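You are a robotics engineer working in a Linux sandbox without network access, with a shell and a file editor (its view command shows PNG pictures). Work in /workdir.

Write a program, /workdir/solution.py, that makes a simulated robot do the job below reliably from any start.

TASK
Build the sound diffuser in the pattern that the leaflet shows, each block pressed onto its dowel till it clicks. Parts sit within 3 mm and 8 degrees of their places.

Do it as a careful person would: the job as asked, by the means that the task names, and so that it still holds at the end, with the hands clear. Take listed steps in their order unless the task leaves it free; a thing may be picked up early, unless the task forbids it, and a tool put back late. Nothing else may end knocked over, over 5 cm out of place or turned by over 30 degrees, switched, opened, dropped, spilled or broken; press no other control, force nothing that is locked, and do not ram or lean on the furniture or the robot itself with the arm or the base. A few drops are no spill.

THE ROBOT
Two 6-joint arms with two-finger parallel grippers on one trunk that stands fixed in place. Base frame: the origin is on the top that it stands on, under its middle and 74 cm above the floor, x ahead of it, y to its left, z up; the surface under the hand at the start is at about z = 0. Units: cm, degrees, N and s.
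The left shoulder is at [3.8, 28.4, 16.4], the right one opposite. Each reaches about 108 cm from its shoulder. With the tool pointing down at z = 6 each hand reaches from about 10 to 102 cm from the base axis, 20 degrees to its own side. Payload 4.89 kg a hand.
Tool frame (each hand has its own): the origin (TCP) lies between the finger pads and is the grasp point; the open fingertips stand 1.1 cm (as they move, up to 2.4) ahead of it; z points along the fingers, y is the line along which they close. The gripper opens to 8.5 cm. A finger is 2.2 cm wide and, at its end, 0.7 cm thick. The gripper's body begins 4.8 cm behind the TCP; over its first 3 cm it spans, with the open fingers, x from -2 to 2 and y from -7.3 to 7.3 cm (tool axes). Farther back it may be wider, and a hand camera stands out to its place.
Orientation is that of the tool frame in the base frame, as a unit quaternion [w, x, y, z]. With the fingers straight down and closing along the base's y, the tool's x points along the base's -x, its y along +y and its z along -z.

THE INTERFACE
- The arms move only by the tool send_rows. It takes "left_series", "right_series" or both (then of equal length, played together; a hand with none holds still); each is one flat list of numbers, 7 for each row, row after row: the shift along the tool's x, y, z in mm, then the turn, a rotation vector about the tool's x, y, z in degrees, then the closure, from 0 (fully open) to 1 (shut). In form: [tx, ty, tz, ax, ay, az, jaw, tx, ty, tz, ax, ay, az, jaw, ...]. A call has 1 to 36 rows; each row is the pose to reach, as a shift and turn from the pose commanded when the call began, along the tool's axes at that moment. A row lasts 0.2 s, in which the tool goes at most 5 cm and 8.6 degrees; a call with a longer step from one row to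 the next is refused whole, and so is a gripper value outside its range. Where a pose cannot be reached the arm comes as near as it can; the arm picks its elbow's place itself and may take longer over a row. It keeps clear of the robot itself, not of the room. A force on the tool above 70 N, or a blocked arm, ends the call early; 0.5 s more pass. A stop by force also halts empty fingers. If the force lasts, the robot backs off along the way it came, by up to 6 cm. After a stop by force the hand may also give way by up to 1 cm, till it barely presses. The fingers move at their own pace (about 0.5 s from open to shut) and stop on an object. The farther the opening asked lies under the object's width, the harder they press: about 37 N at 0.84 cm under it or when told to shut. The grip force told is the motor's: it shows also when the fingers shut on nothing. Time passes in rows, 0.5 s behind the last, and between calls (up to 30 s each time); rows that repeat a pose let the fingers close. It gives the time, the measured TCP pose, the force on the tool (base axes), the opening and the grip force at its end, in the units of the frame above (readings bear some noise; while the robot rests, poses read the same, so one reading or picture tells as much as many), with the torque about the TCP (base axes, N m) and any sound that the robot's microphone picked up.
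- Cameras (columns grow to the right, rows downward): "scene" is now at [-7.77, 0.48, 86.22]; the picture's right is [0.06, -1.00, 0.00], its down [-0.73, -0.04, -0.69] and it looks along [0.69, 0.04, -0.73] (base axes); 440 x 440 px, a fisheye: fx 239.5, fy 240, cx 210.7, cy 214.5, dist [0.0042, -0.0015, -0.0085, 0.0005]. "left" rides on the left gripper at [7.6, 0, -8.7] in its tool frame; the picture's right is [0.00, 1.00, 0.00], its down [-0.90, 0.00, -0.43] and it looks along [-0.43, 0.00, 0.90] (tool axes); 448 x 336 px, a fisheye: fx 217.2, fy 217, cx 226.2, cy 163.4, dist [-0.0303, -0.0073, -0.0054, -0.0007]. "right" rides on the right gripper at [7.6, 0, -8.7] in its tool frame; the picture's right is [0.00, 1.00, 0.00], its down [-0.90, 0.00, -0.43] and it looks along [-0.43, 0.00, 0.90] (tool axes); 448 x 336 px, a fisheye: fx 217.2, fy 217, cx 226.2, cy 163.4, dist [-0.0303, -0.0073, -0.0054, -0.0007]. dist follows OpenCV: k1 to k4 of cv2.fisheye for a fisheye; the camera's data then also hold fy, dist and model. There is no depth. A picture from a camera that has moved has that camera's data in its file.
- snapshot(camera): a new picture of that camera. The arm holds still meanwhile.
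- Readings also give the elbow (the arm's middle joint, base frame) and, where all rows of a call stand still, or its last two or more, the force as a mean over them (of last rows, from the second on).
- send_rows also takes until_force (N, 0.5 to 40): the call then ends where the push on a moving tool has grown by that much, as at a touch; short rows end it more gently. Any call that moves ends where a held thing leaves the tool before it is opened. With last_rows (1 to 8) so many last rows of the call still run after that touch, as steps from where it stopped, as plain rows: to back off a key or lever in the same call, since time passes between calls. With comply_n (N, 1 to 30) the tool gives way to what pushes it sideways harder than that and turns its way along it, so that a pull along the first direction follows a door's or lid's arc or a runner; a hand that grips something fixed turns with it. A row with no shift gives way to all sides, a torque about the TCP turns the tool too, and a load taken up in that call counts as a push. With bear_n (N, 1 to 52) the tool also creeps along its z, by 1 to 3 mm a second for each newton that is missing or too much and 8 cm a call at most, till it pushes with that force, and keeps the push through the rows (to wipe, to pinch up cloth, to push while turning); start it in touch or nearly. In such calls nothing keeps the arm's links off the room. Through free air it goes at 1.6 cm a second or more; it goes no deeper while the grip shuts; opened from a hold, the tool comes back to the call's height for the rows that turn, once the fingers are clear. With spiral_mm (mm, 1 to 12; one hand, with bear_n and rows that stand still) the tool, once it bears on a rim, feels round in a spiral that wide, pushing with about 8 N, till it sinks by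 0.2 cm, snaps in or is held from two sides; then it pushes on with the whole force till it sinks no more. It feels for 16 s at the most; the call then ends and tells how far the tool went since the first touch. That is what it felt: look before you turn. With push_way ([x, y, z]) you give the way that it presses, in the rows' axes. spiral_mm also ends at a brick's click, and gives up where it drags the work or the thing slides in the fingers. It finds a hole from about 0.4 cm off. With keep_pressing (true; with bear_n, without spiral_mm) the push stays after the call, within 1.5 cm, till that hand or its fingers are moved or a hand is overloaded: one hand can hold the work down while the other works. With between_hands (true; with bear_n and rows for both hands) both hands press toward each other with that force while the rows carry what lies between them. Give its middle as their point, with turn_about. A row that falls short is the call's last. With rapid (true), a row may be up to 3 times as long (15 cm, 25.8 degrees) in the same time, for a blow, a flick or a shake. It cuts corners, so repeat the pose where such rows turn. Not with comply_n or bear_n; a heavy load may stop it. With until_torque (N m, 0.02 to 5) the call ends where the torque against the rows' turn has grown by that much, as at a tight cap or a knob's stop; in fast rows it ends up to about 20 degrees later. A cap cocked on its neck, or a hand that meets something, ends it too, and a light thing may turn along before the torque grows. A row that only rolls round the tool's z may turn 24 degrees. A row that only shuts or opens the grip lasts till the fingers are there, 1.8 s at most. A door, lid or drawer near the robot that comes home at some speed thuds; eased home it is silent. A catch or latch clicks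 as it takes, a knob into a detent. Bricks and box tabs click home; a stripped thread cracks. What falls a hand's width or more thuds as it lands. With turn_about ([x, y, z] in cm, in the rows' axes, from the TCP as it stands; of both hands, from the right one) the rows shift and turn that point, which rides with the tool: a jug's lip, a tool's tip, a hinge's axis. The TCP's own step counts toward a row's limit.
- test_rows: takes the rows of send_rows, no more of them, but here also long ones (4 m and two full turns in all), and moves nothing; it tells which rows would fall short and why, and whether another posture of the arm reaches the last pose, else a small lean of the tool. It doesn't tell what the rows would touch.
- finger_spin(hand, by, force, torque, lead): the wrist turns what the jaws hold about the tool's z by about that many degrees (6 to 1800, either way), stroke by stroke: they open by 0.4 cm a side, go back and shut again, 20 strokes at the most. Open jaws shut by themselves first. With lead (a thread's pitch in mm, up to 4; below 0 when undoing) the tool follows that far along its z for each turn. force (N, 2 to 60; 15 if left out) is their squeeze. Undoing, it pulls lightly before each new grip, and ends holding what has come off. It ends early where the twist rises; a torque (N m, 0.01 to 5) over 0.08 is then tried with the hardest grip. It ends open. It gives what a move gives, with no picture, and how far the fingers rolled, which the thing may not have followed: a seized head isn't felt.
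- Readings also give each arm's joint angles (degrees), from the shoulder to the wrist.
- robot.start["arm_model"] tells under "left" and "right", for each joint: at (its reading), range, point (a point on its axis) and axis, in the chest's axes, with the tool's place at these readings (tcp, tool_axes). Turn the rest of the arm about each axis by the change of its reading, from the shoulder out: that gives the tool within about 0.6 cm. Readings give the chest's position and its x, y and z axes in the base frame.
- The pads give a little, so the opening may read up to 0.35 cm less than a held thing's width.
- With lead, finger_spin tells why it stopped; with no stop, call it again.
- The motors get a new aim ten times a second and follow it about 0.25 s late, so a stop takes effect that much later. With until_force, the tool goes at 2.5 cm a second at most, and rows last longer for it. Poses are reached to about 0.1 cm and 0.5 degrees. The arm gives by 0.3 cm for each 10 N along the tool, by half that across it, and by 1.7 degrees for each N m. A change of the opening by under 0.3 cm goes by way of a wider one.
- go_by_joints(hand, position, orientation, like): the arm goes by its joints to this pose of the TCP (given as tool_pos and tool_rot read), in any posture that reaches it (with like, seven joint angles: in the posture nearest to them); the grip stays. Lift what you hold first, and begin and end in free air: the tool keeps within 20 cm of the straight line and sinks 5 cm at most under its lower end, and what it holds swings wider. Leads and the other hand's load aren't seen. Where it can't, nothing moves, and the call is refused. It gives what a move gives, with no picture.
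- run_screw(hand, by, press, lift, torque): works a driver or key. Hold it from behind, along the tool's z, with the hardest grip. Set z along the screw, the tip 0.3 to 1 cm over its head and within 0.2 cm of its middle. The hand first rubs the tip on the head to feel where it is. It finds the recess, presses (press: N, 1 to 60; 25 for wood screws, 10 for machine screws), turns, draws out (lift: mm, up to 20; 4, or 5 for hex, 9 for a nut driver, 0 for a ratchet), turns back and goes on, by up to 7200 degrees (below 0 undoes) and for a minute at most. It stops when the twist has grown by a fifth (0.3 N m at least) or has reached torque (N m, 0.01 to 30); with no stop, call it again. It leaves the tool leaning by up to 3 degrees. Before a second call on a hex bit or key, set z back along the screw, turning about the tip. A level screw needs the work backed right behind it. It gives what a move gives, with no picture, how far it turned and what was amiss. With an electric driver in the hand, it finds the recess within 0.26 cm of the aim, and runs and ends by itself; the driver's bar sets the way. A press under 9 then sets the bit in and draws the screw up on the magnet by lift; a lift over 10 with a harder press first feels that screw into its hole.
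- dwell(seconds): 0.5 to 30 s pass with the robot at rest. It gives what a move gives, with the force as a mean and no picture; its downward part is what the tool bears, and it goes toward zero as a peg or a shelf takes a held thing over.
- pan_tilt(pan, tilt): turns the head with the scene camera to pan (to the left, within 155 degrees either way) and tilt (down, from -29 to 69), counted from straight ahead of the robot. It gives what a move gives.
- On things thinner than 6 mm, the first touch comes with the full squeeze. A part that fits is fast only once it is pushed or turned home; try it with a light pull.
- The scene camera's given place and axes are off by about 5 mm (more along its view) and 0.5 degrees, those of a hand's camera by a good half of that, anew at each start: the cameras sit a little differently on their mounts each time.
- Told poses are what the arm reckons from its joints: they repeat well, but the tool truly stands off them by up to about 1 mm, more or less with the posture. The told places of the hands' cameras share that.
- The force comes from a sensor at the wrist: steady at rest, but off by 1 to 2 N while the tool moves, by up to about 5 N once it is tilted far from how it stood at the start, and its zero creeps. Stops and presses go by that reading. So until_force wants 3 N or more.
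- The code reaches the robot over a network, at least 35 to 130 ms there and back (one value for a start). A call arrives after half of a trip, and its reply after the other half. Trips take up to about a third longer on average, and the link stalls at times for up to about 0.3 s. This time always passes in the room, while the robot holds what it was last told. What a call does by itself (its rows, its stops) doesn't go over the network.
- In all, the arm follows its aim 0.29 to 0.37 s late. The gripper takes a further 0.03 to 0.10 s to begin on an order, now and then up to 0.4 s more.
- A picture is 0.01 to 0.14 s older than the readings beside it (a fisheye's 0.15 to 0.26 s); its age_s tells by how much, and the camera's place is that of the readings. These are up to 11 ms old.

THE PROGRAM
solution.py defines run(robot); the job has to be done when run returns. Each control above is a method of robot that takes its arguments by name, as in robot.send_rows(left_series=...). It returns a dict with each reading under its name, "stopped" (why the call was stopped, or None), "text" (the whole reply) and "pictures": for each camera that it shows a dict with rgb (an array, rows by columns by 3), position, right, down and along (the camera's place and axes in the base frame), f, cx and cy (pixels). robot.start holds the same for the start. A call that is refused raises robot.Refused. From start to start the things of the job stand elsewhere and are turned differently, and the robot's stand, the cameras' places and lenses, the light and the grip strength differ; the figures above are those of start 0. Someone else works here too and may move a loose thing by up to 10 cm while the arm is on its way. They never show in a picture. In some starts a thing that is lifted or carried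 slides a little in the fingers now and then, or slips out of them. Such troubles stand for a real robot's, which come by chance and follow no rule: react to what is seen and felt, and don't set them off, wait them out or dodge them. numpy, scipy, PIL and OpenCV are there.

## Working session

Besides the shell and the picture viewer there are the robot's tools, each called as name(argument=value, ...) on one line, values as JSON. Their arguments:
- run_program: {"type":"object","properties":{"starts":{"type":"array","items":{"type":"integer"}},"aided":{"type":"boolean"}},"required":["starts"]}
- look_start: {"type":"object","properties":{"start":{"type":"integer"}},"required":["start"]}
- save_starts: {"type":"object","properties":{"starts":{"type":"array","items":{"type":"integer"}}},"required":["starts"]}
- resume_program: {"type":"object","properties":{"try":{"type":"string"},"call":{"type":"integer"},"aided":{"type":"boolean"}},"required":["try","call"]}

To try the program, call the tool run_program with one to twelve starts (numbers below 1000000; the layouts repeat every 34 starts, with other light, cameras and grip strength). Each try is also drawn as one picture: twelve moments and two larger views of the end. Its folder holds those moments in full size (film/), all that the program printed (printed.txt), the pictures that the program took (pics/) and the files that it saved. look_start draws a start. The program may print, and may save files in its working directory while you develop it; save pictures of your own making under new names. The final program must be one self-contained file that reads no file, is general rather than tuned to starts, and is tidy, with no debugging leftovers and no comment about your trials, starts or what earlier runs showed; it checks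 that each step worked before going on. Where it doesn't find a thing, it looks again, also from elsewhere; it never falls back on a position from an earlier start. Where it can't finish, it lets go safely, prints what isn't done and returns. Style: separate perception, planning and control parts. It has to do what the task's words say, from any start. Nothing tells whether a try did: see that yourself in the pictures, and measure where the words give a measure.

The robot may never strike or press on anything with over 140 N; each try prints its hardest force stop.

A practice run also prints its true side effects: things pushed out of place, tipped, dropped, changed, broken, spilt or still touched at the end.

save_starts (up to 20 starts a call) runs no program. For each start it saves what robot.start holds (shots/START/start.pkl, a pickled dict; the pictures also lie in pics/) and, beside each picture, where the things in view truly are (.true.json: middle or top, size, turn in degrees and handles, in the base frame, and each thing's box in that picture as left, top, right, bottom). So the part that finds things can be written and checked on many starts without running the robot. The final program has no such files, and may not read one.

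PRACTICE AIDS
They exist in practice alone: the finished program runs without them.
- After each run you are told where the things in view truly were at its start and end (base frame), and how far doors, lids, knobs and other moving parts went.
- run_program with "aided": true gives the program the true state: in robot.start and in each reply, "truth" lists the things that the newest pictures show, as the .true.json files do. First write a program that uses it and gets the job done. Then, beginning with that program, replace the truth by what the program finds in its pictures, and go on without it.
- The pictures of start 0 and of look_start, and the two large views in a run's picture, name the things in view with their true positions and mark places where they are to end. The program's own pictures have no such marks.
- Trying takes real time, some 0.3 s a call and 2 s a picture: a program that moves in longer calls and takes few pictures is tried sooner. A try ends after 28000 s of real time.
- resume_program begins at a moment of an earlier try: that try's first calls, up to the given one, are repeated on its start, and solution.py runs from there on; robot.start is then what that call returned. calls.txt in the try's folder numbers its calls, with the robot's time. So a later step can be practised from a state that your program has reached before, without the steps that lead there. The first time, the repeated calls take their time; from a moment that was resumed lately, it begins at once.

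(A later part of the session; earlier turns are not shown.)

```bash
cd /workdir; cat parts/p3_world* parts/p4a*
```

```text
# ======================================================================================
# The things of the job
# ======================================================================================
WIDTH = 4.5
HEIGHTS = {"cream": 3.0, "orange": 5.5, "blue": 8.0, "black": 10.5}  # in the order of the leaflet's steps
COLOURS = list(HEIGHTS)
EDGE_INSET = 0.018  # a block's edges show this far inside its nominal size
EACH = 3  # blocks of each colour
CELLS = [(row, column) for row in range(3) for column in range(4)]  # row 0 lies at the hanger
PITCH, PLATE_TOP, RIM_TOP = 4.7, 2.0, 2.3
DOWEL_RADIUS, DOWEL_EDGE, DOWEL_TOP = 0.39, 2.95, 3.2  # a chamfer lies between its edge and its top
FRAME_SIZE = (21.2, 16.5, RIM_TOP)
HANGER = Box(pose(p=(0, 9.8, 1.0)), (4.8, 3.1, 2.0))  # in the frame's own axes
BOARD_SIZE = (31.0, 28.0, 1.1)
SHEET_SIZE, SHEET_SLOPE = (42.0, 31.2), 58.0
CHART_AT, CHART_PITCH = (13.0, 5.9), 2.5  # the view from above, on the sheet
DESK_WIDTH = 117.0


def block_size(colour):
    return WIDTH, WIDTH, HEIGHTS[colour]


def cell_offset(cell):
    """Place of a cell from the middle of the grid, in pitches."""
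    return np.array([cell[1] - 1.5, 1.0 - cell[0]])


def seat(cell, colour):
    """Pose of a block that sits home on its dowel, in the frame's own axes."""
    return pose(p=(*PITCH * cell_offset(cell), PLATE_TOP + HEIGHTS[colour] / 2))


class Block(Box):
    """A loose block. Once `ends_known`, its hole lies at its own -z end."""

    def __init__(self, colour, T, support=1.0, views=()):
        super().__init__(T, block_size(colour))
        self.colour, self.support, self.views = colour, support, list(views)
        self.ends_known = self.ends_sought = self.examined = False
        self.moves = 0  # how often the robot has set it down

    def turn_ends(self):
        self.T = self.T @ pose(turn(X, 180))

    def turns_left(self):
        """Quarter turns that bring the hole down: 0 standing, 1 lying, 2 on its head."""
        return int(np.round(angle_between(self.T[:3, 2], Z) / 90))


class World:
    def __init__(self):
        self.frame = None  # pose of the middle of the dowel grid; +y points to the hanger
        self.sheet = None  # pose of the middle of the leaflet's lower edge; z is the sheet's normal
        self.desk = None  # y of the desk's right and left edges
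        self.boards, self.loose = [], []
        self.pattern, self.placed = {}, {}  # cell: colour

    def due(self):
        """The colour of the leaflet's step that is next; None when all are done."""
        return next((colour for colour in COLOURS if list(self.placed.values()).count(colour) < EACH), None)

    def free_cells(self, colour):
        return [cell for cell in CELLS if self.pattern[cell] == colour and cell not in self.placed]

    def on_desk(self, points, inset):
        right, left = self.desk or (-99, 99)
        return (points[..., 1] > right + inset) & (points[..., 1] < left + 6 - inset)

    def board_edge(self, points):
        """Level distance from the nearest board's edge; below 0 over a board."""
        far = np.full(np.shape(points)[:-1], 99.0)
        return np.min([far] + [Box(board.T, (*BOARD_SIZE[:2], 99)).distance(points) for board in self.boards], axis=0)

    def placed_boxes(self, frame=None):
        frame = self.frame if frame is None else frame
        return [Box(frame @ seat(cell, colour), block_size(colour)) for cell, colour in self.placed.items()]

    def frame_boxes(self):
        """The plate, its hanger and the free dowels."""
        if self.frame is None:
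            return []
        dowels = [Box(self.frame @ pose(p=(*PITCH * cell_offset(cell), DOWEL_TOP / 2)), (2 * DOWEL_RADIUS, 2 * DOWEL_RADIUS, DOWEL_TOP))
                  for cell in CELLS if cell not in self.placed]
        return [Box(self.frame @ pose(p=(0, 0, RIM_TOP / 2)), FRAME_SIZE), Box(self.frame @ HANGER.T, 2 * HANGER.half), *dowels]

    def leaflet_boxes(self):
        """The leaning sheet, and the stand behind it."""
        if self.sheet is None:
            return []
        width, length = SHEET_SIZE
        upright = self.sheet @ pose(turn(X, -SHEET_SLOPE))
        return [Box(self.sheet @ pose(p=(0, length / 2, -0.5)), (width, length, 1.0)),
                Box(upright @ pose(p=(0, 12.5, 4)), (width, 15, 8)), Box(upright @ pose(p=(0, 16.5, 9)), (width, 8, 18))]

    def keep_out(self):
        """The neighbouring benches with what stands on them, and wherever the leaflet may be till it is found."""
        right, left = self.desk or (-50, 42)
        zones = [((-20, -150, 0), (100, right, 12.5)), ((-20, -150, 0), (100, right - 5, 31)), ((2, -150, 0), (23, right - 1, 29.5)),
                 ((-20, left + 8, 0), (100, 150, 7)), ((-20, left + 12, 0), (100, 150, 28))]
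        if self.sheet is None:
            zones.append(((44, -45, 0), (100, 45, 27)))
        return [Box.between(*zone) for zone in zones]

    def standing_boxes(self):
        """All but the loose blocks."""
        return self.frame_boxes() + self.placed_boxes() + self.leaflet_boxes() + self.boards + self.keep_out()

    def screens(self, but=None):
        """What may hide something from a camera."""
        return [block for block in self.loose if block is not but] + self.placed_boxes() + self.leaflet_boxes()[:1]
# ======================================================================================
# Perception: pictures, colours and edges
# ======================================================================================
def soft(x, width):
    """A soft test for x > 0."""
    return 0.5 + 0.5 * np.tanh(x / (2 * width))


def tones(rgb):
    """Log ratios green / red and blue / green, and log brightness; shade changes only the last."""
    log = np.log(rgb + 4)
    return log[..., 1] - log[..., 0], log[..., 2] - log[..., 1], np.log(rgb.mean(-1) + 4)


LOOKS = {  # how much a pixel looks like each material, from its tones relative to those of the desk
    "cream": lambda u, v, l: soft(u - 0.35 * v + 0.08 * l - 0.025, 0.012) * soft(0.19 - np.abs(v + 0.04), 0.025) * soft(l + 0.6, 0.1),
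    "orange": lambda u, v, l: soft(-u - 0.35 * v - 0.36, 0.04) * soft(-v - 0.05, 0.04) * soft(-u - 0.17, 0.03),
    "blue": lambda u, v, l: soft(u - 0.23, 0.04) * soft(v - 0.33, 0.05) * soft(0.3 - l, 0.1),
    "black": lambda u, v, l: soft(v + 0.5 * u - 0.25 * l - 0.33, 0.035) * soft(0.62 - u - v, 0.05) * soft(-0.25 - l, 0.1),
    "desk": lambda u, v, l: soft(0.05 - np.abs(u - 0.3 * v), 0.01) * soft(0.14 - np.abs(v), 0.03) * soft(l + 1, 0.1),
    "board": lambda u, v, l: soft(0.3 * v - u - 0.045, 0.012) * soft(u + 0.2, 0.02) * soft(0.14 - np.abs(v), 0.03),
    "paper": lambda u, v, l: soft(v - 0.14, 0.025) * soft(0.45 - v, 0.03) * soft(l + 0.55, 0.12),
    "brass": lambda u, v, l: soft(u - v - 0.25, 0.05) * soft(u + 0.22, 0.04),
}


class Lens:
    """What is learnt about one camera: how it sits on its mount, and the desk's hue in its pictures."""

    def __init__(self):
        self.error = np.zeros(6)  # shift (cm) and turn (radians), in the camera's axes
        self.hue = (-0.19, -0.34)

    def learn_hue(self, views):
        if not views:
            return
        spots = grid(np.arange(8, 70, 1.5), np.arange(-50, 50, 1.5), [0])
        u, v, _ = tones(np.concatenate([view.sample(view.smooth, spots)[view.sees(spots)] for view in views]))
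        wood = (u > -0.42) & (u < -0.03) & (v > -0.55) & (v < -0.15)
        desk = wood & (np.abs(u - np.percentile(u[wood], 68)) < 0.03)
        self.hue = (float(np.median(u[desk])), float(np.median(v[desk])))


FAR = 255


class View:
    """One fisheye picture, with the places where the robot itself is in the way."""

    def __init__(self, picture, lens, robot_spheres):
        self.lens = lens
        self.rgb = np.asarray(picture["rgb"], np.float32)
        self.smooth = cv2.GaussianBlur(self.rgb, (0, 0), 0.8)
        self._position = np.array(picture["position"], float)
        self._axes = np.array([picture["right"], picture["down"], picture["along"]], float)
        self._focal = np.array([picture["f"], picture.get("fy", picture["f"])])
        self._middle = np.array([picture["cx"], picture["cy"]])
        self._dist = np.array(picture["dist"], float)
        self._mounted, self._looks = (None,), {}
        self._reach = self._clear_reach(robot_spheres)

    def _mount(self):
        error = self.lens.error
        if self._mounted[0] is not error:
            axes = Rotation.from_rotvec(error[3:]).as_matrix().T @ self._axes
            self._mounted = error, self._position + error[:3] @ self._axes, axes
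        return self._mounted

    @property
    def eye(self):
        return self._mount()[1]

    @property
    def axes(self):
        return self._mount()[2]

    def project(self, points):
        q = (points - self.eye) @ self.axes.T
        radius = np.hypot(q[..., 0], q[..., 1]) + 1e-9
        angle = np.arctan2(radius, q[..., 2])
        a, k = np.minimum(angle, 1.4) ** 2, self._dist
        bent = angle * (1 + a * (k[0] + a * (k[1] + a * (k[2] + a * k[3]))))
        return q[..., :2] * (bent / radius)[..., None] * self._focal + self._middle

    def _clear_reach(self, spheres):
        """For each pixel, how far it sees before the robot is in the way: FAR if it isn't, 0 outside the lens circle."""
        reach, lens = np.full(self.rgb.shape[:2], FAR, np.uint8), np.zeros(self.rgb.shape[:2], np.uint8)
        cv2.circle(lens, tuple(int(c) for c in self._middle), int(0.96 * self._focal[0]), 1, -1)
        lens[[0, 1, -2, -1]], lens[:, [0, 1, -2, -1]] = 0, 0
        offsets = spheres[:, :3] - self.eye
        distance = np.linalg.norm(offsets, axis=1)
        ahead = (distance > 1.3 * spheres[:, 3]) & (offsets @ self.axes[2] > 0.1 * distance)
        sizes = 1.1 * self._focal[0] * np.arcsin(spheres[ahead, 3] / distance[ahead]) + 2
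        discs = np.column_stack([(distance - spheres[:, 3])[ahead], self.project(spheres[ahead, :3]), sizes]).astype(int)
        for near, column, row, size in sorted(discs.tolist(), reverse=True):
            cv2.circle(reach, (column, row), size, near, -1)
        return reach * lens

    @staticmethod
    def lookup(image, pixels, how=cv2.INTER_LINEAR):
        flat = pixels.reshape(-1, 2).astype(np.float32)
        padded = np.concatenate([flat, np.zeros((1024 - len(flat) % 1024, 2), np.float32)]).reshape(-1, 1024, 2)
        values = cv2.remap(image, padded, None, how).reshape((-1,) + image.shape[2:])
        return values[:len(flat)].reshape(pixels.shape[:-1] + image.shape[2:])

    def sample(self, image, points):
        return self.lookup(image, self.project(points))

    def sees(self, points, screens=(), pixels=None, before_robot=False):
        """Whether each point is in sight; one with the robot behind it counts only if that is asked for."""
        reach = self.lookup(self._reach, self.project(points) if pixels is None else pixels, cv2.INTER_NEAREST)
        seen = reach > np.linalg.norm(points - self.eye, axis=-1) if before_robot else reach == FAR
        for box in screens:
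            seen &= ~box.hides(self.eye, points, 0.15)
        return seen

    def relative_tones(self):
        u, v, l = tones(self.smooth)
        u, v = u - self.lens.hue[0], v - self.lens.hue[1]
        wood = (self._reach == FAR) & (u > -0.2) & (u < 0.05) & (np.abs(v) < 0.12)
        level = np.percentile((l - 3 * np.minimum(u, 0))[wood], 55) if wood.sum() > 2000 else 4.9
        return u, v, l - np.float32(level)

    def _brighter_than_around(self, blur, window):
        green = self.rgb[..., 1]
        around = cv2.medianBlur(green.astype(np.uint8), int(window) | 1)
        return np.log(cv2.GaussianBlur(green, (0, 0), blur) + 10) - np.log(around + np.float32(10))

    def looks(self, material):
        """Picture of how much each pixel looks like a material, from 0 to 1."""
        key = material, self.lens.hue
        if key not in self._looks:
            if material == "dowel":
                likeness = np.clip(self._brighter_than_around(1.2, 15) / 0.35, 0, 1)
            else:
                likeness = LOOKS[material](*self.relative_tones())
            if material == "cream":
                glare = soft(self.smooth[..., 0] - 248, 2) * soft(self.smooth[..., 1] - 228, 4)
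                window = np.clip(2.8 * WIDTH * self._focal[0] / max(self.eye[2] - 3, 1), 21, 201)
                likeness = np.maximum(likeness, glare) * (0.45 + 0.55 * soft(self._brighter_than_around(1.2, window) - 0.08, 0.02))
            self._looks[key] = likeness.astype(np.float32)
        return self._looks[key]


def agreement(views, material, points, screens=(), doubt=0.5):
    """How much points look like a material, as a mean over the views that see them; and in how many views."""
    total, count = np.zeros(points.shape[:-1]), np.zeros(points.shape[:-1])
    for view in views:
        pixels = view.project(points)
        rays = unit(points - view.eye)
        weight = view.sees(points, screens, pixels) * np.clip(-2.5 * rays[..., 2] - 0.9, 0.05, 1)
        total += weight * view.lookup(view.looks(material), pixels)
        count += weight
    return total / (count + doubt), count


def best_views(views, point, screens, most):
    """The nearest views that show a point."""
    around = point + 1.5 * CORNERS
    seeing = [view for view in views if view.sees(around, screens).mean() > 0.4]
    return sorted(seeing, key=lambda view: np.linalg.norm(view.eye - point))[:most]


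def screens_between(screens, eye, centre, radius):
    """Those of the screens that stand near the line of sight."""
    line = eye + np.linspace(0, 1, 24)[:, None] * (centre - eye)
    return [box for box in screens if box.distance(line).min() < radius]


@dataclass
class Outline:
    """Points on the edges of a rigid thing, each with the normals of the two faces that meet there."""
    points: np.ndarray
    first: np.ndarray
    second: np.ndarray

    @staticmethod
    def of_box(box, spacing, top_only=False):
        rows = []
        for along in range(2 if top_only else 3):
            a, b = (1 - along, 2) if along < 2 else (0, 1)
            n = max(2, int(round(2 * box.half[along] / spacing)))
            for s, t, share in grid([-1, 1], [1] if top_only else [-1, 1], (np.arange(n) + 0.5) / n):
                first, second = s * np.eye(3)[a], t * np.eye(3)[b]
                rows.append(((first + second + 0.9 * (2 * share - 1) * np.eye(3)[along]) * box.half, first, second))
        points, first, second = (np.array(column) for column in zip(*rows))
        return Outline(apply(box.T, points), first @ box.T[:3, :3].T, second @ box.T[:3, :3].T)

    @staticmethod
    def of_dowel(cell):
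        out = compass(12)
        return Outline((*PITCH * cell_offset(cell), DOWEL_EDGE) + DOWEL_RADIUS * out, out, np.tile(Z, (len(out), 1)))

    def sight(self, T, eye):
        """Points, lines of sight, the way across each edge, and the two face normals, for one pose or many."""
        back = np.swapaxes(T[..., :3, :3], -1, -2)
        points, first, second = self.points @ back + T[..., None, :3, 3], self.first @ back, self.second @ back
        rays = unit(points - eye)
        facing = -(rays * first).sum(-1), -(rays * second).sum(-1)
        across = unit(facing[0][..., None] * second - facing[1][..., None] * first)
        return points, across, (first, second), facing


@functools.lru_cache(maxsize=None)
def block_outline(colour, spacing):
    return Outline.of_box(Box(np.eye(4), np.subtract(block_size(colour), 2 * EDGE_INSET)), spacing)


def counted_faces(colour, normals, facing):
    """Faces that show their colour: the pale blocks differ from the desk only where lit from above."""
    return [(f > 0) & ((n[..., 2] > 0.7) | (colour != "cream")) for n, f in zip(normals, facing)]


def silhouette_score(views, colour, poses, screens):
    """For each pose, by how much more the inside of a block's outline has its colour than the outside."""
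    outline = block_outline(colour, 2.3)
    total, count = np.zeros(len(poses)), np.zeros(len(poses))
    for view in views:
        points, across, normals, facing = outline.sight(poses, view.eye)
        first, second = counted_faces(colour, normals, facing)
        which, edge = np.nonzero(first ^ second)
        points, outward = points[which, edge], across[which, edge] * np.where(first[which, edge], 0.55, -0.55)[:, None]
        near = screens_between(screens, view.eye, poses[0, :3, 3], 7)
        seen = view.sees(points, near)
        looks = view.looks(colour)
        step = view.sample(looks, points - outward) - 0.8 * view.sample(looks, points + outward)
        total += np.bincount(which, seen * step, len(poses))
        count += np.bincount(which, seen, len(poses))
    return total / (count + 3)


def match_edges(view, outline, T, reach, screens, colour):
    """Looks across each visible edge for the step in the picture; gives points, ways across, offsets and trust."""
    points, across, normals, facing = outline.sight(T, view.eye)
    most, least = np.maximum(*facing), np.minimum(*facing)
    rim = least < 0
    usable = (most > 0.12) & (rim | (least > 0.2))
    if colour == "dowel":
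        usable &= facing[0] < 0.15
    usable[usable] = view.sees(points[usable], screens, before_robot=colour != "black")
    points, rim = points[usable], rim[usable]
    across = across[usable] * np.where(facing[0] > facing[1], 1, -1)[usable, None]
    pixel = np.linalg.norm(points - view.eye, axis=1) / 217
    if not len(points):
        return points, across, pixel, pixel, pixel
    n = int(np.ceil(2 * max(reach / pixel.mean(), 1.5))) + 4
    steps = np.arange(-n, n + 1) / 2
    pixels = view.project(points[:, None] + (steps * pixel[:, None])[..., None] * across[:, None])
    rgb = view.lookup(view.smooth, pixels)
    mean = ndimage.uniform_filter1d(rgb, 9, axis=1) + 12
    change = (rgb[:, 3:] - rgb[:, :-3]) / (mean[:, 3:] + mean[:, :-3]) * 2
    light = change.mean(-1)
    plain = np.linalg.norm(rgb[:, 3:] - rgb[:, :-3], axis=-1)
    strength = np.sqrt(light ** 2 + 3 * ((change - light[..., None]) ** 2).sum(-1))
    middles = (steps[3:] + steps[:-3]) / 2
    merit = strength / (strength + 0.12) * np.exp(-0.5 * (middles / (0.4 * n)) ** 2)
    if colour == "dowel":
        merit *= light < 0
    elif colour in ("orange", "blue", "black"):
        looks = view.lookup(view.looks(colour), pixels)
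        inner = ndimage.shift(looks, (0, 3), order=0, mode="nearest")[:, :-3]
        outer = ndimage.shift(looks, (0, -3), order=0, mode="nearest")[:, 3:]
        merit *= 0.25 + inner * np.where(rim[:, None], 1 - 0.7 * outer, outer)
    peak = np.zeros_like(plain, bool)
    peak[:, 1:-1] = (plain[:, 1:-1] >= plain[:, :-2]) & (plain[:, 1:-1] > plain[:, 2:])
    best = np.clip((merit * peak).argmax(1), 1, len(middles) - 2)
    rows = np.arange(len(points))
    before, at, after = (plain[rows, best + k] for k in (-1, 0, 1))
    fine = np.clip(0.5 * (after - before) / np.maximum(2 * at - before - after, 1e-6), -1, 1)
    offset = (middles[best] + fine / 2) * pixel
    found = (merit * peak)[rows, best] > 0
    return points, across, offset, found * soft(strength[rows, best] - 0.045, 0.012) * soft(at - 4, 1), pixel


@dataclass
class Fit:
    T: np.ndarray
    support: float  # share of the visible edge points that lie on an edge in the pictures
    count: int


def fit_pose(views, parts, T, freedom, reaches, screens=()):
    """Moves a model till its edges lie on those in the pictures.

    parts lists (outline, colour); freedom says how far the pose may stray along (cm) and about (degrees) its own
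    axes; screens is a list of boxes or gives one for a pose.
    """
    spread = np.concatenate([freedom[:3], np.radians(freedom[3:])])
    start, support, count = T, 0.0, 0
    radius = max(np.linalg.norm(outline.points, axis=1).max() for outline, _ in parts) + 1
    for reach in reaches:
        boxes = screens(T) if callable(screens) else screens
        rows = []
        for view in views:
            near = screens_between(boxes, view.eye, T[:3, 3], radius)
            for outline, colour in parts:
                points, across, offset, trust, pixel = match_edges(view, outline, T, reach, near, colour)
                levers = np.cross(points - T[:3, 3], across)
                rows.append(np.column_stack([across @ T[:3, :3], levers @ T[:3, :3], offset, trust, pixel]))
        rows = np.concatenate(rows) if rows else np.zeros((0, 1))
        if len(rows) < 6:
            return Fit(T, 0.0, len(rows))
        J, (offset, trust, pixel) = rows[:, :-3], rows[:, -3:].T
        D = inverse(start) @ T
        strayed = np.concatenate([D[:3, 3], np.radians(rotvec(D[:3, :3]))])
        step = np.zeros(6)
        for scale in (0.6, 0.35, 0.2, 0.2):
            misfit = (offset - J @ step) / np.maximum(scale * reach, 0.6 * pixel)
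            weight = trust / (1 + misfit ** 2) / (0.04 + 0.8 * pixel) ** 2
            step = np.linalg.solve(J.T @ (weight[:, None] * J) + np.diag(spread ** -2.0),
                                   J.T @ (weight * offset) - strayed / spread ** 2)
        T = T @ pose(Rotation.from_rotvec(step[3:]).as_matrix(), step[:3])
        support, count = float(np.mean(trust * (np.abs(offset - J @ step) < 0.05 + 0.7 * pixel))), len(rows)
    return Fit(T, support, count)
```

```bash
cd /workdir; cat parts/p4b*
```

```text
# ======================================================================================
# Perception: finding the things
# ======================================================================================
FLAT = (30, 30, 1e-3, 1e-3, 1e-3, 30)  # freedom of a thing that stands flat on the desk
LOOSE = (3, 3, 2, 25, 25, 25)
MOUNT_SPREAD = np.array([0.3, 0.3, 0.5, 0.005, 0.005, 0.005])  # how far a hand camera may sit off its told place


def plane(xs, ys, z):
    return grid(xs, ys, [z]).reshape(len(xs), len(ys), 3)


def frame_parts(world):
    parts = [(Outline.of_box(Box(pose(p=(0, 0, RIM_TOP / 2)), FRAME_SIZE), 1.2, top_only=True), None)]
    for colour in COLOURS:
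        boxes = [Box(seat(cell, c), block_size(c)) for cell, c in world.placed.items() if c == colour]
        if boxes:
            parts.append((join([Outline.of_box(box, 0.7, top_only=True) for box in boxes]), colour))
    free = [Outline.of_dowel(cell) for cell in CELLS if cell not in world.placed]
    return parts + ([(join(free), "dowel")] if free else [])


def join(outlines):
    return Outline(*(np.concatenate([getattr(o, name) for o in outlines]) for name in ("points", "first", "second")))


class Shrunk(Box):
    """A box that doesn't hide its own edges."""

    def hides(self, eye, points, grow=0.0):
        return super().hides(eye, points + 0.35 * unit(eye - points), -0.03)


def fit_frame(views, world, T, reaches, others=()):
    def screens(frame):
        return [Shrunk(box.T, 2 * box.half) for box in world.placed_boxes(frame)] + world.loose + list(others)

    return fit_pose(views, frame_parts(world), T, FLAT, reaches, screens)


def calibrate_lenses(views, world):
    """Finds how the cameras sit from pictures of the bare frame; gives the frame's pose, or None if they disagree."""
    marks = np.concatenate([[(*PITCH * cell_offset(cell), DOWEL_EDGE) for cell in CELLS],
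                            CORNERS[1::2] * FRAME_SIZE * (0.5, 0.5, 1)])
    sightings = []
    for view in views:
        if view.sees(apply(world.frame, marks)).mean() > 0.7:
            fit = max((fit_pose([view], frame_parts(world), world.frame @ pose(p=start), (3, 3, 1.5, 1.5, 1.5, 10),
                                (0.6, 0.45, 0.3, 0.2, 0.15)) for start in (0 * X, *0.6 * compass(6))), key=lambda fit: fit.support)
            seen = marks[view.sees(apply(fit.T, marks))]
            if fit.support > 0.6:
                sightings.append((view, seen, view.project(apply(fit.T, seen))))
    lenses = list(dict.fromkeys(view.lens for view in views))
    if any(sum(view.lens is lens for view, _, _ in sightings) < 2 for lens in lenses):
        return None

    def misfits(unknowns):
        for lens, error in zip(lenses, unknowns[3:].reshape(-1, 6)):
            lens.error = error * MOUNT_SPREAD
        frame = world.frame @ flat_pose(*unknowns[:3])
        pixels = [(view.project(apply(frame, seen)) - found).ravel() for view, seen, found in sightings]
        return np.concatenate([np.concatenate(pixels) / 0.7, unknowns[3:]])

    best = least_squares(misfits, np.zeros(3 + 6 * len(lenses)), loss="soft_l1").x
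    if np.sqrt(np.mean(misfits(best) ** 2)) < 1.5:
        return world.frame @ flat_pose(*best[:3])
    misfits(0 * best)
    return None


def track_frame(view, world, others=()):
    """The frame's pose from one picture, or None where it isn't about where it was."""
    fit = fit_frame([view], world, world.frame, (0.6, 0.45, 0.3, 0.2, 0.15), others)
    rivals = [fit_frame([view], world, fit.T @ pose(p=PITCH * way), (0.15,), others).support for way in compass(4)]
    return fit.T if fit.count > 40 and fit.support > max(0.5, *rivals) and gap(fit.T, world.frame)[0] < 1.5 else None


def search_frame(views, world, xs=(5, 62), ys=(-42, 42)):
    """Finds the frame by its dowels and the blocks that already sit on it."""
    step = 0.3
    xs, ys = np.arange(xs[0] - 10, xs[1] + 10, step), np.arange(ys[0] - 10, ys[1] + 10, step)
    maps = {None: ndimage.gaussian_filter(ndimage.maximum_filter(
        agreement(views, "dowel", plane(xs, ys, DOWEL_EDGE))[0], 2), 0.7)}
    maps[None] -= ndimage.uniform_filter(maps[None], 9)
    for colour in set(world.placed.values()):
        top = agreement(views, colour, plane(xs, ys, PLATE_TOP + HEIGHTS[colour]))[0]
        maps[colour] = ndimage.uniform_filter(top, 15) - 0.5 * ndimage.uniform_filter(top, 25)
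    border, found = int(10 / step), []
    for yaw in np.arange(0, 360 if world.placed else 180, 2.0):
        score = 0
        for cell in CELLS:
            i, j = border + np.round(turn(Z, yaw)[:2, :2] @ cell_offset(cell) * PITCH / step).astype(int)
            score = score + maps[world.placed.get(cell)][i:i + len(xs) - 2 * border, j:j + len(ys) - 2 * border]
        i, j = np.unravel_index(score.argmax(), score.shape)
        found.append((score[i, j], xs[border + i], ys[border + j], yaw))
    T = flat_pose(*max(found)[1:])
    near = best_views(views, T[:3, 3] + 3 * Z, [], 8)
    fit = fit_frame(near, world, T, (0.6, 0.5, 0.4, 0.3))
    if not world.placed and hanger_lead(views, fit.T, world.loose) < 0:
        fit.T = fit.T @ flat_pose(0, 0, 180)
    return fit


def hanger_lead(views, frame, screens):
    """By how much more the frame's +y side shows the brass hanger than its other side."""
    spots = apply(HANGER.T, grid([-1.7, -1, 1, 1.7], [-0.7, 0, 0.7], [0.5]))
    sides = [agreement(views, "brass", apply(frame @ flat_pose(0, 0, yaw), spots), screens)[0].mean() for yaw in (0, 180)]
    return sides[0] - sides[1]


def sheet_pose(x, y, yaw):
    return flat_pose(x, y, yaw - 90) @ pose(turn(X, SHEET_SLOPE))


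def search_sheet(views):
    """Finds the leaflet: white within its margins, dark at the chart, and no paper round it."""
    width, length = SHEET_SIZE
    side, rising = width / 2, np.linspace(1, length - 1, 8)
    white = np.concatenate([grid([-side + 0.8, side - 0.8], rising, [0]), grid(np.linspace(-19, 19, 9), [0.7, 13.6], [0])])
    dark = np.concatenate([grid([-side - 1.2, side + 1.2], rising[:4], [0]), grid(np.linspace(-19, 19, 9), [-1.2], [0]),
                           grid(CHART_AT[0] + np.array([-4, 0, 4]), CHART_AT[1] + np.array([-3, 0, 3]), [0])])
    best = np.array([55.0, 0.0, 0.0])
    for steps, counts in (((1.5, 1.5, 5), (10, 26, 3)), ((0.4, 0.4, 1), (4, 4, 4))):
        trials = best + grid(*[step * np.arange(-n, n + 1) for step, n in zip(steps, counts)])
        poses = np.array([sheet_pose(0, 0, yaw) for yaw in np.unique(trials[:, 2])])
        turned = poses[np.unique(trials[:, 2], return_inverse=True)[1], :3, :3]
        points = np.concatenate([white, dark]) @ np.swapaxes(turned, 1, 2) + (trials * (1, 1, 0))[:, None]
        paper = agreement(views, "paper", points)[0]
        score = paper[:, :len(white)].mean(1) - paper[:, len(white):].mean(1)
        best = trials[score.argmax()]
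    return sheet_pose(*best) if score.max() > 0.3 else None


def read_chart(view, sheet, screens):
    """The pattern from the leaflet's view from above, or None where this picture leaves a doubt."""
    middles = np.array([(*CHART_PITCH * cell_offset(cell), 0) for cell in CELLS])
    half = CHART_PITCH * np.array([2, 1.5]) + 0.6
    border = np.concatenate([grid(np.linspace(-0.9, 0.9, 8) * half[0], [-half[1], half[1]], [0]),
                             grid([-half[0], half[0]], np.linspace(-0.9, 0.9, 6) * half[1], [0])])
    outward = 0.4 * np.sign(border) * np.isclose(np.abs(border), (*half, 1))
    places = grid(CHART_AT[0] + np.arange(-1.6, 1.7, 0.15), CHART_AT[1] + np.arange(-1.6, 1.7, 0.15), [0])[:, None]

    def colours(points):
        return view.sample(view.smooth, apply(sheet, points))

    contrast = tones(colours(places + border + outward))[2] - tones(colours(places + border - outward))[2]
    place = places[np.minimum(contrast, 1).mean(1).argmax()]
    patches = place + middles[:, None] + grid([-0.5, 0, 0.5], [-0.5, 0, 0.5], [0])
    if np.minimum(contrast, 1).mean(1).max() < 0.6 or view.sees(apply(sheet, patches), screens).mean(1).min() < 1:
        return None
    paper = np.median(colours(place + border + 1.5 * outward), 0)
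    u, v, l = (a - b for a, b in zip(tones(np.median(colours(patches), 1)), tones(paper)))
    names = np.where(u < -0.3, "orange", np.where(u + v > 0.3, "blue", np.where(l > np.median(l[np.abs(u) < 0.15]), "cream", "black")))
    if any((names == colour).sum() != EACH for colour in COLOURS) or l[names == "cream"].min() < l[names == "black"].max() + 0.2:
        return None
    hanger = grid([-0.8, 0.8], half[1] + np.array([0.5, 1.1]), [0])
    upper, lower = (tones(colours(place + way * hanger))[1].mean() for way in (1, -1))
    return dict(zip(CELLS, (str(name) for name in (names if upper < lower else names[::-1]))))


def search_desk(views):
    """y of the desk's right and left edges."""
    ys = np.arange(-90, 90, 0.5)
    points = plane(np.arange(10, 70, 1.5), ys, 0)
    wood = np.median(agreement(views, "desk", points, doubt=0.05)[0] + agreement(views, "board", points, doubt=0.05)[0], 0)
    inside = np.clip(wood, 0, 0.7) - 0.35
    span = int(DESK_WIDTH / 0.5)
    first = int(np.convolve(inside, np.ones(span), "valid").argmax())
    return ys[first], ys[first] + DESK_WIDTH


def search_boards(views, world):
    xs, ys = np.arange(0, 75, 0.5), np.arange(-75, 75, 0.5)
    points = plane(xs, ys, BOARD_SIZE[2])
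    evidence = agreement(views, "board", points)[0] - agreement(views, "desk", points)[0]
    evidence[(world.frame_boxes()[0].distance(points) < 0.5) | (points[..., 1] < world.desk[0])] = -0.5
    local, boards = plane(np.arange(-24, 24.1, 0.5), np.arange(-24, 24.1, 0.5), 0), []
    for _ in range(2):
        found = []
        for yaw in np.arange(-90, 90, 3.0):
            kernel = Box(flat_pose(0, 0, yaw), (*BOARD_SIZE[:2], 9)).distance(local) < 0
            score = cv2.filter2D(evidence, -1, kernel / kernel.sum(), borderType=cv2.BORDER_CONSTANT)
            i, j = np.unravel_index(score.argmax(), score.shape)
            found.append((score[i, j], xs[i], ys[j], yaw))
        if max(found)[0] > 0.15:
            boards.append(Box(flat_pose(*max(found)[1:], BOARD_SIZE[2] / 2), BOARD_SIZE))
            evidence[boards[-1].distance(points) < 1] = -0.5
    return boards


@functools.lru_cache(maxsize=None)
def resting_turns(colour):
    """Ways in which a block may stand, lie or lean."""
    turns = [turn(Z, yaw) for yaw in range(0, 90, 10)]
    turns += [turn(Z, way) @ turn(X, 18) @ turn(Z, yaw) for way in range(0, 360, 45) for yaw in range(0, 90, 22)]
    turns += [turn(Z, yaw) @ turn(X, pitch) @ turn(Z, roll) for yaw in range(0, 180, 12)
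              for pitch, roll in ((90, 0), (90, 18), (90, -18), (74, 0), (106, 0), (56, 0), (124, 0))]
    return np.array(turns)


def settled(block, world):
    """A fitted pose made level, and set on the desk or a board, where it nearly is so."""
    R = block.T[:3, :3]
    up = R[:, np.abs(R[2]).argmax()]
    up = up * np.sign(up[2])
    if angle_between(up, Z) > 3.5:
        return block.T
    T = pose(turn_onto(up, Z) @ R, block.centre)
    lowest = Box(T, 2 * block.half).corners()[:, 2].min()
    floor = BOARD_SIZE[2] if world.board_edge(block.centre) < 0.5 else 0.0
    return shifted(T, (floor - lowest) * Z) if abs(floor - lowest) < 0.45 else T


def steadiness(colour, T, supports):
    """1 for a pose in which a block is borne on all sides, less where it would hover, fall over or sink in."""
    outline = apply(T, block_outline(colour, 1.1).points)
    gaps = np.min([outline[:, 2]] + [box.distance(outline) for box in supports], axis=0)
    borne = (outline[gaps < 0.55] - T[:3, 3]) @ compass(8).T
    if gaps.min() < -0.7:
        return 0.72 if gaps.min() > -1.2 else 0.4
    return 1.0 if borne.max(0, initial=-9).min() > -0.3 else 0.72


def block_fill(views, colour, T, screens):
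    """Share of a block's visible faces that has its colour, and how much of them is seen."""
    normals = np.repeat(np.concatenate([np.eye(3), -np.eye(3)]), 8, axis=0)
    spots = np.where(normals != 0, normals, np.tile(0.6 * CORNERS, (6, 1))) * np.array(block_size(colour)) / 2
    points, normals = apply(T, spots), normals @ T[:3, :3].T
    total, seen, whole = 0.0, 1e-3, 1e-2
    for view in views:
        facing = -(unit(points - view.eye) * normals).sum(-1)
        weight = counted_faces(colour, [normals], [facing - 0.2])[0] * facing
        whole += weight.sum()
        weight = weight * view.sees(points, screens)
        total, seen = total + weight @ view.sample(view.looks(colour), points), seen + weight.sum()
    return total / seen, seen / whole


def fit_block(views, colour, T, screens, reaches=(1.0, 0.7, 0.5, 0.35, 0.25), spacing=1.1):
    fit = fit_pose(views, [(block_outline(colour, spacing), colour)], T, LOOSE, reaches, screens)
    fit.support *= min(1.0, block_fill(views, colour, fit.T, screens)[0] / 0.6) * min(1.0, fit.count / 16)
    if colour == "cream":
        fit.support *= np.clip(silhouette_score(views, colour, fit.T[None], screens)[0] / 0.3, 0, 1)
    return fit


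def likeliest(fits, colour, supports):
    return max(fits, key=lambda fit: fit.support * steadiness(colour, fit.T, supports))


def refit_block(views, colour, T, screens, supports):
    """Fits a block from a pose that is nearly right; the squat ones may rest on another face than was thought."""
    turns = [np.eye(3)] + ([turn(X, 90), turn(Y, 90)] if abs(HEIGHTS[colour] - WIDTH) < 2 else [])
    fits = [fit_block(views, colour, T @ pose(R), screens, (0.8, 0.6, 0.4, 0.3, 0.25), 0.7) for R in turns]
    fits[0].support += 0.02
    return likeliest(fits, colour, supports)


def locate_block(views, colour, point, screens, supports):
    """The best pose for a block of this colour round a point."""
    turns = resting_turns(colour)
    rise = np.abs(turns[:, 2]) @ (np.array(block_size(colour)) / 2)
    floor = max(0.0, point[2] - 3.6)
    poses = np.tile(np.eye(4), (len(turns), 1, 1))
    poses[:, :3, :3], poses[:, :2, 3], poses[:, 2, 3] = turns, point[:2], rise + floor + 0.4
    for step, keep in ((1.3, 40), (0.6, 14), (0.3, 6)):
        moves = np.concatenate([grid([-step, 0, step], [-step, 0, step], [0]), grid([0], [0], [-0.5, 0.6])])
        trials = np.repeat(poses[:, None], len(moves), 1)
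        trials[..., :3, 3] += moves
        scores = silhouette_score(views[:5], colour, trials.reshape(-1, 4, 4), screens).reshape(len(poses), -1)
        order = np.argsort(-scores.max(1))[:keep]
        poses = trials[order, scores.argmax(1)[order]]
        if scores.max() < 0.12:
            return Fit(poses[0], 0.0, 0)
    if colour == "cream":
        upright = [flat_pose(*xy, yaw, floor + 2) for xy in (poses[0, :2, 3], point[:2]) for yaw in (0, 30, 60)]
        poses = np.concatenate([poses[:4], upright])
    fit = likeliest([fit_block(views, colour, T, screens) for T in poses], colour, supports)
    return refit_block(views, colour, fit.T, screens, supports) if fit.support > 0.2 else fit


def could_rest(block, world, screens):
    """Whether a block may truly be there: on the desk or on something, and inside nothing."""
    things = screens + world.frame_boxes() + world.leaflet_boxes()[1:]
    core, lowest = apply(block.T, 0.5 * CORNERS * block.half), block.corners()[:, 2].min()
    outline = apply(block.T, block_outline(block.colour, 1.1).points)
    borne = lowest < BOARD_SIZE[2] + 0.9 or any(box.distance(outline).min() < 0.7 for box in things)
    return (borne and lowest > -0.9 and world.on_desk(block.centre, -0.5)
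            and all(box.distance(core).min() > 0 for box in things))


def colour_peaks(views, world, colour, region):
    """Places where the views agree on a block's colour, best first."""
    xs, ys = (np.arange(*span, 0.75) for span in region)
    layers = [(xs, ys, 3.5)]
    if world.frame is not None:
        over_frame = [axis[np.abs(axis - middle) < 15] for axis, middle in zip((xs, ys), world.frame[:2, 3])]
        tallest = max((HEIGHTS[placed] for placed in world.placed.values()), default=1.2)
        layers += [(*over_frame, z) for z in np.arange(6, tallest + 6, 2.5) if min(map(len, over_frame))]
    peaks = []
    for layer in layers:
        points = plane(*layer)
        filled = agreement(views, colour, points, world.leaflet_boxes()[:1])[0]
        score = ndimage.uniform_filter(filled, 4) - (0.7 * ndimage.uniform_filter(filled, 14) if colour == "cream" else 0)
        score = ndimage.gaussian_filter(score, 1.2) * world.on_desk(points, 0.5)
        for box in world.screens() + world.leaflet_boxes()[1:]:
            score[box.distance(points) < 0.8] = 0
        high = (score == ndimage.maximum_filter(score, 5)) & (score > (0.1 if colour == "cream" else 0.3))
        peaks += [(value - 0.01 * point[2], *point) for value, point in zip(score[high], points[high])]
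    return [np.array(peak[1:]) for peak in sorted(peaks, reverse=True)]


def search_blocks(views, world, colour, fixtures, region=((3, 80), (-76, 76))):
    """Blocks of one colour besides those that the world knows, best first; fixtures are the robot's fixed spheres."""
    def clear_of_robot(point):
        return (np.linalg.norm(fixtures[:, :3] - point, axis=1) > fixtures[:, 3] + 1.5).all()

    found = []
    for point in list(filter(clear_of_robot, colour_peaks(views, world, colour, region)))[:9]:
        screens = world.screens() + found
        near = best_views(views, point, screens, 7)
        if near and all(block.distance(point) > 0.8 for block in found):
            supports = screens + world.boards + world.frame_boxes()
            fit = locate_block(near, colour, point, screens, supports)
            block = Block(colour, fit.T, fit.support * steadiness(colour, fit.T, supports) * min(1, 0.4 + 0.3 * len(near)), near)
            if fit.support > 0.42 and clear_of_robot(block.centre) and could_rest(block, world, screens):
                block.T = settled(block, world)
                if block.T[2, 2] < 0:
                    block.turn_ends()
                found.append(block)
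    return sorted(found, key=lambda block: -block.support)


def seems_gone(view, block, screens):
    """Whether a picture shows the block's place well, but not the block."""
    fill, seen = block_fill([view], block.colour, block.T, screens)
    if seen < 0.7 or np.linalg.norm(view.eye - block.centre) > 36 or angle_between(view.eye - block.centre, Z) > 50:
        return False
    fit = fit_block([view], block.colour, block.T, screens, (0.7, 0.5, 0.3))
    return fill < 0.2 or (fit.count >= 16 and (fit.support < 0.3 or gap(fit.T, block.T)[0] > 1.3))


def hole_contrast(view, block, end, screens):
    """By how much the middle of an end face (+1 or -1) is darker than the ring round it; None if not seen well."""
    face = block.T @ pose(p=(0, 0, end * block.half[2]))
    ring = compass(12)
    middles = grid(np.arange(-0.3, 0.31, 0.1), np.arange(-0.3, 0.31, 0.1), [0])[:, None]
    to_eye = view.eye - face[:3, 3]
    if (angle_between(to_eye, end * face[:3, 2]) > 58 or np.linalg.norm(to_eye) > 27
            or not view.sees(apply(face, ring), screens).all()):
        return None
    light = np.log(view.smooth.mean(-1) + 4)
    inner, outer = (view.sample(light, apply(face, middles + radius * ring)) for radius in (0.22, 0.85))
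    return float((np.percentile(outer, 20, axis=1) - inner.mean(1)).max())


def fit_held(view, colour, T):
    """Fits the block in the fingers, where it can only slide along the pads or swing about the line between them."""
    def fit_from(start, swing, reaches):
        return fit_pose([view], [(block_outline(colour, 0.35), colour)], start, (0.6, 0.06, 0.6, 0.6, swing, 0.6), reaches)

    best = fit_from(T, 0.6, (0.35, 0.25, 0.15, 0.1))
    for swing, pitches, lead in ((0.6, [0], 0.02), (6, [-14, 0, 14], 0.1)):
        if best.support < 0.8:
            fits = [fit_from(T @ pose(turn(Y, pitch), (x, 0, z)), swing, (0.8, 0.6, 0.4, 0.25, 0.15, 0.1))
                    for x, z, pitch in grid([-0.7, 0, 0.7], [-1.2, -0.4, 0.4], pitches)]
            rivals = [fit for fit in fits if fit.support > best.support + lead and fit.count > 0.7 * best.count
                      and gap(fit.T, T)[0] < 2.2]
            best = max(rivals, key=lambda fit: fit.support, default=best)
    return best
```

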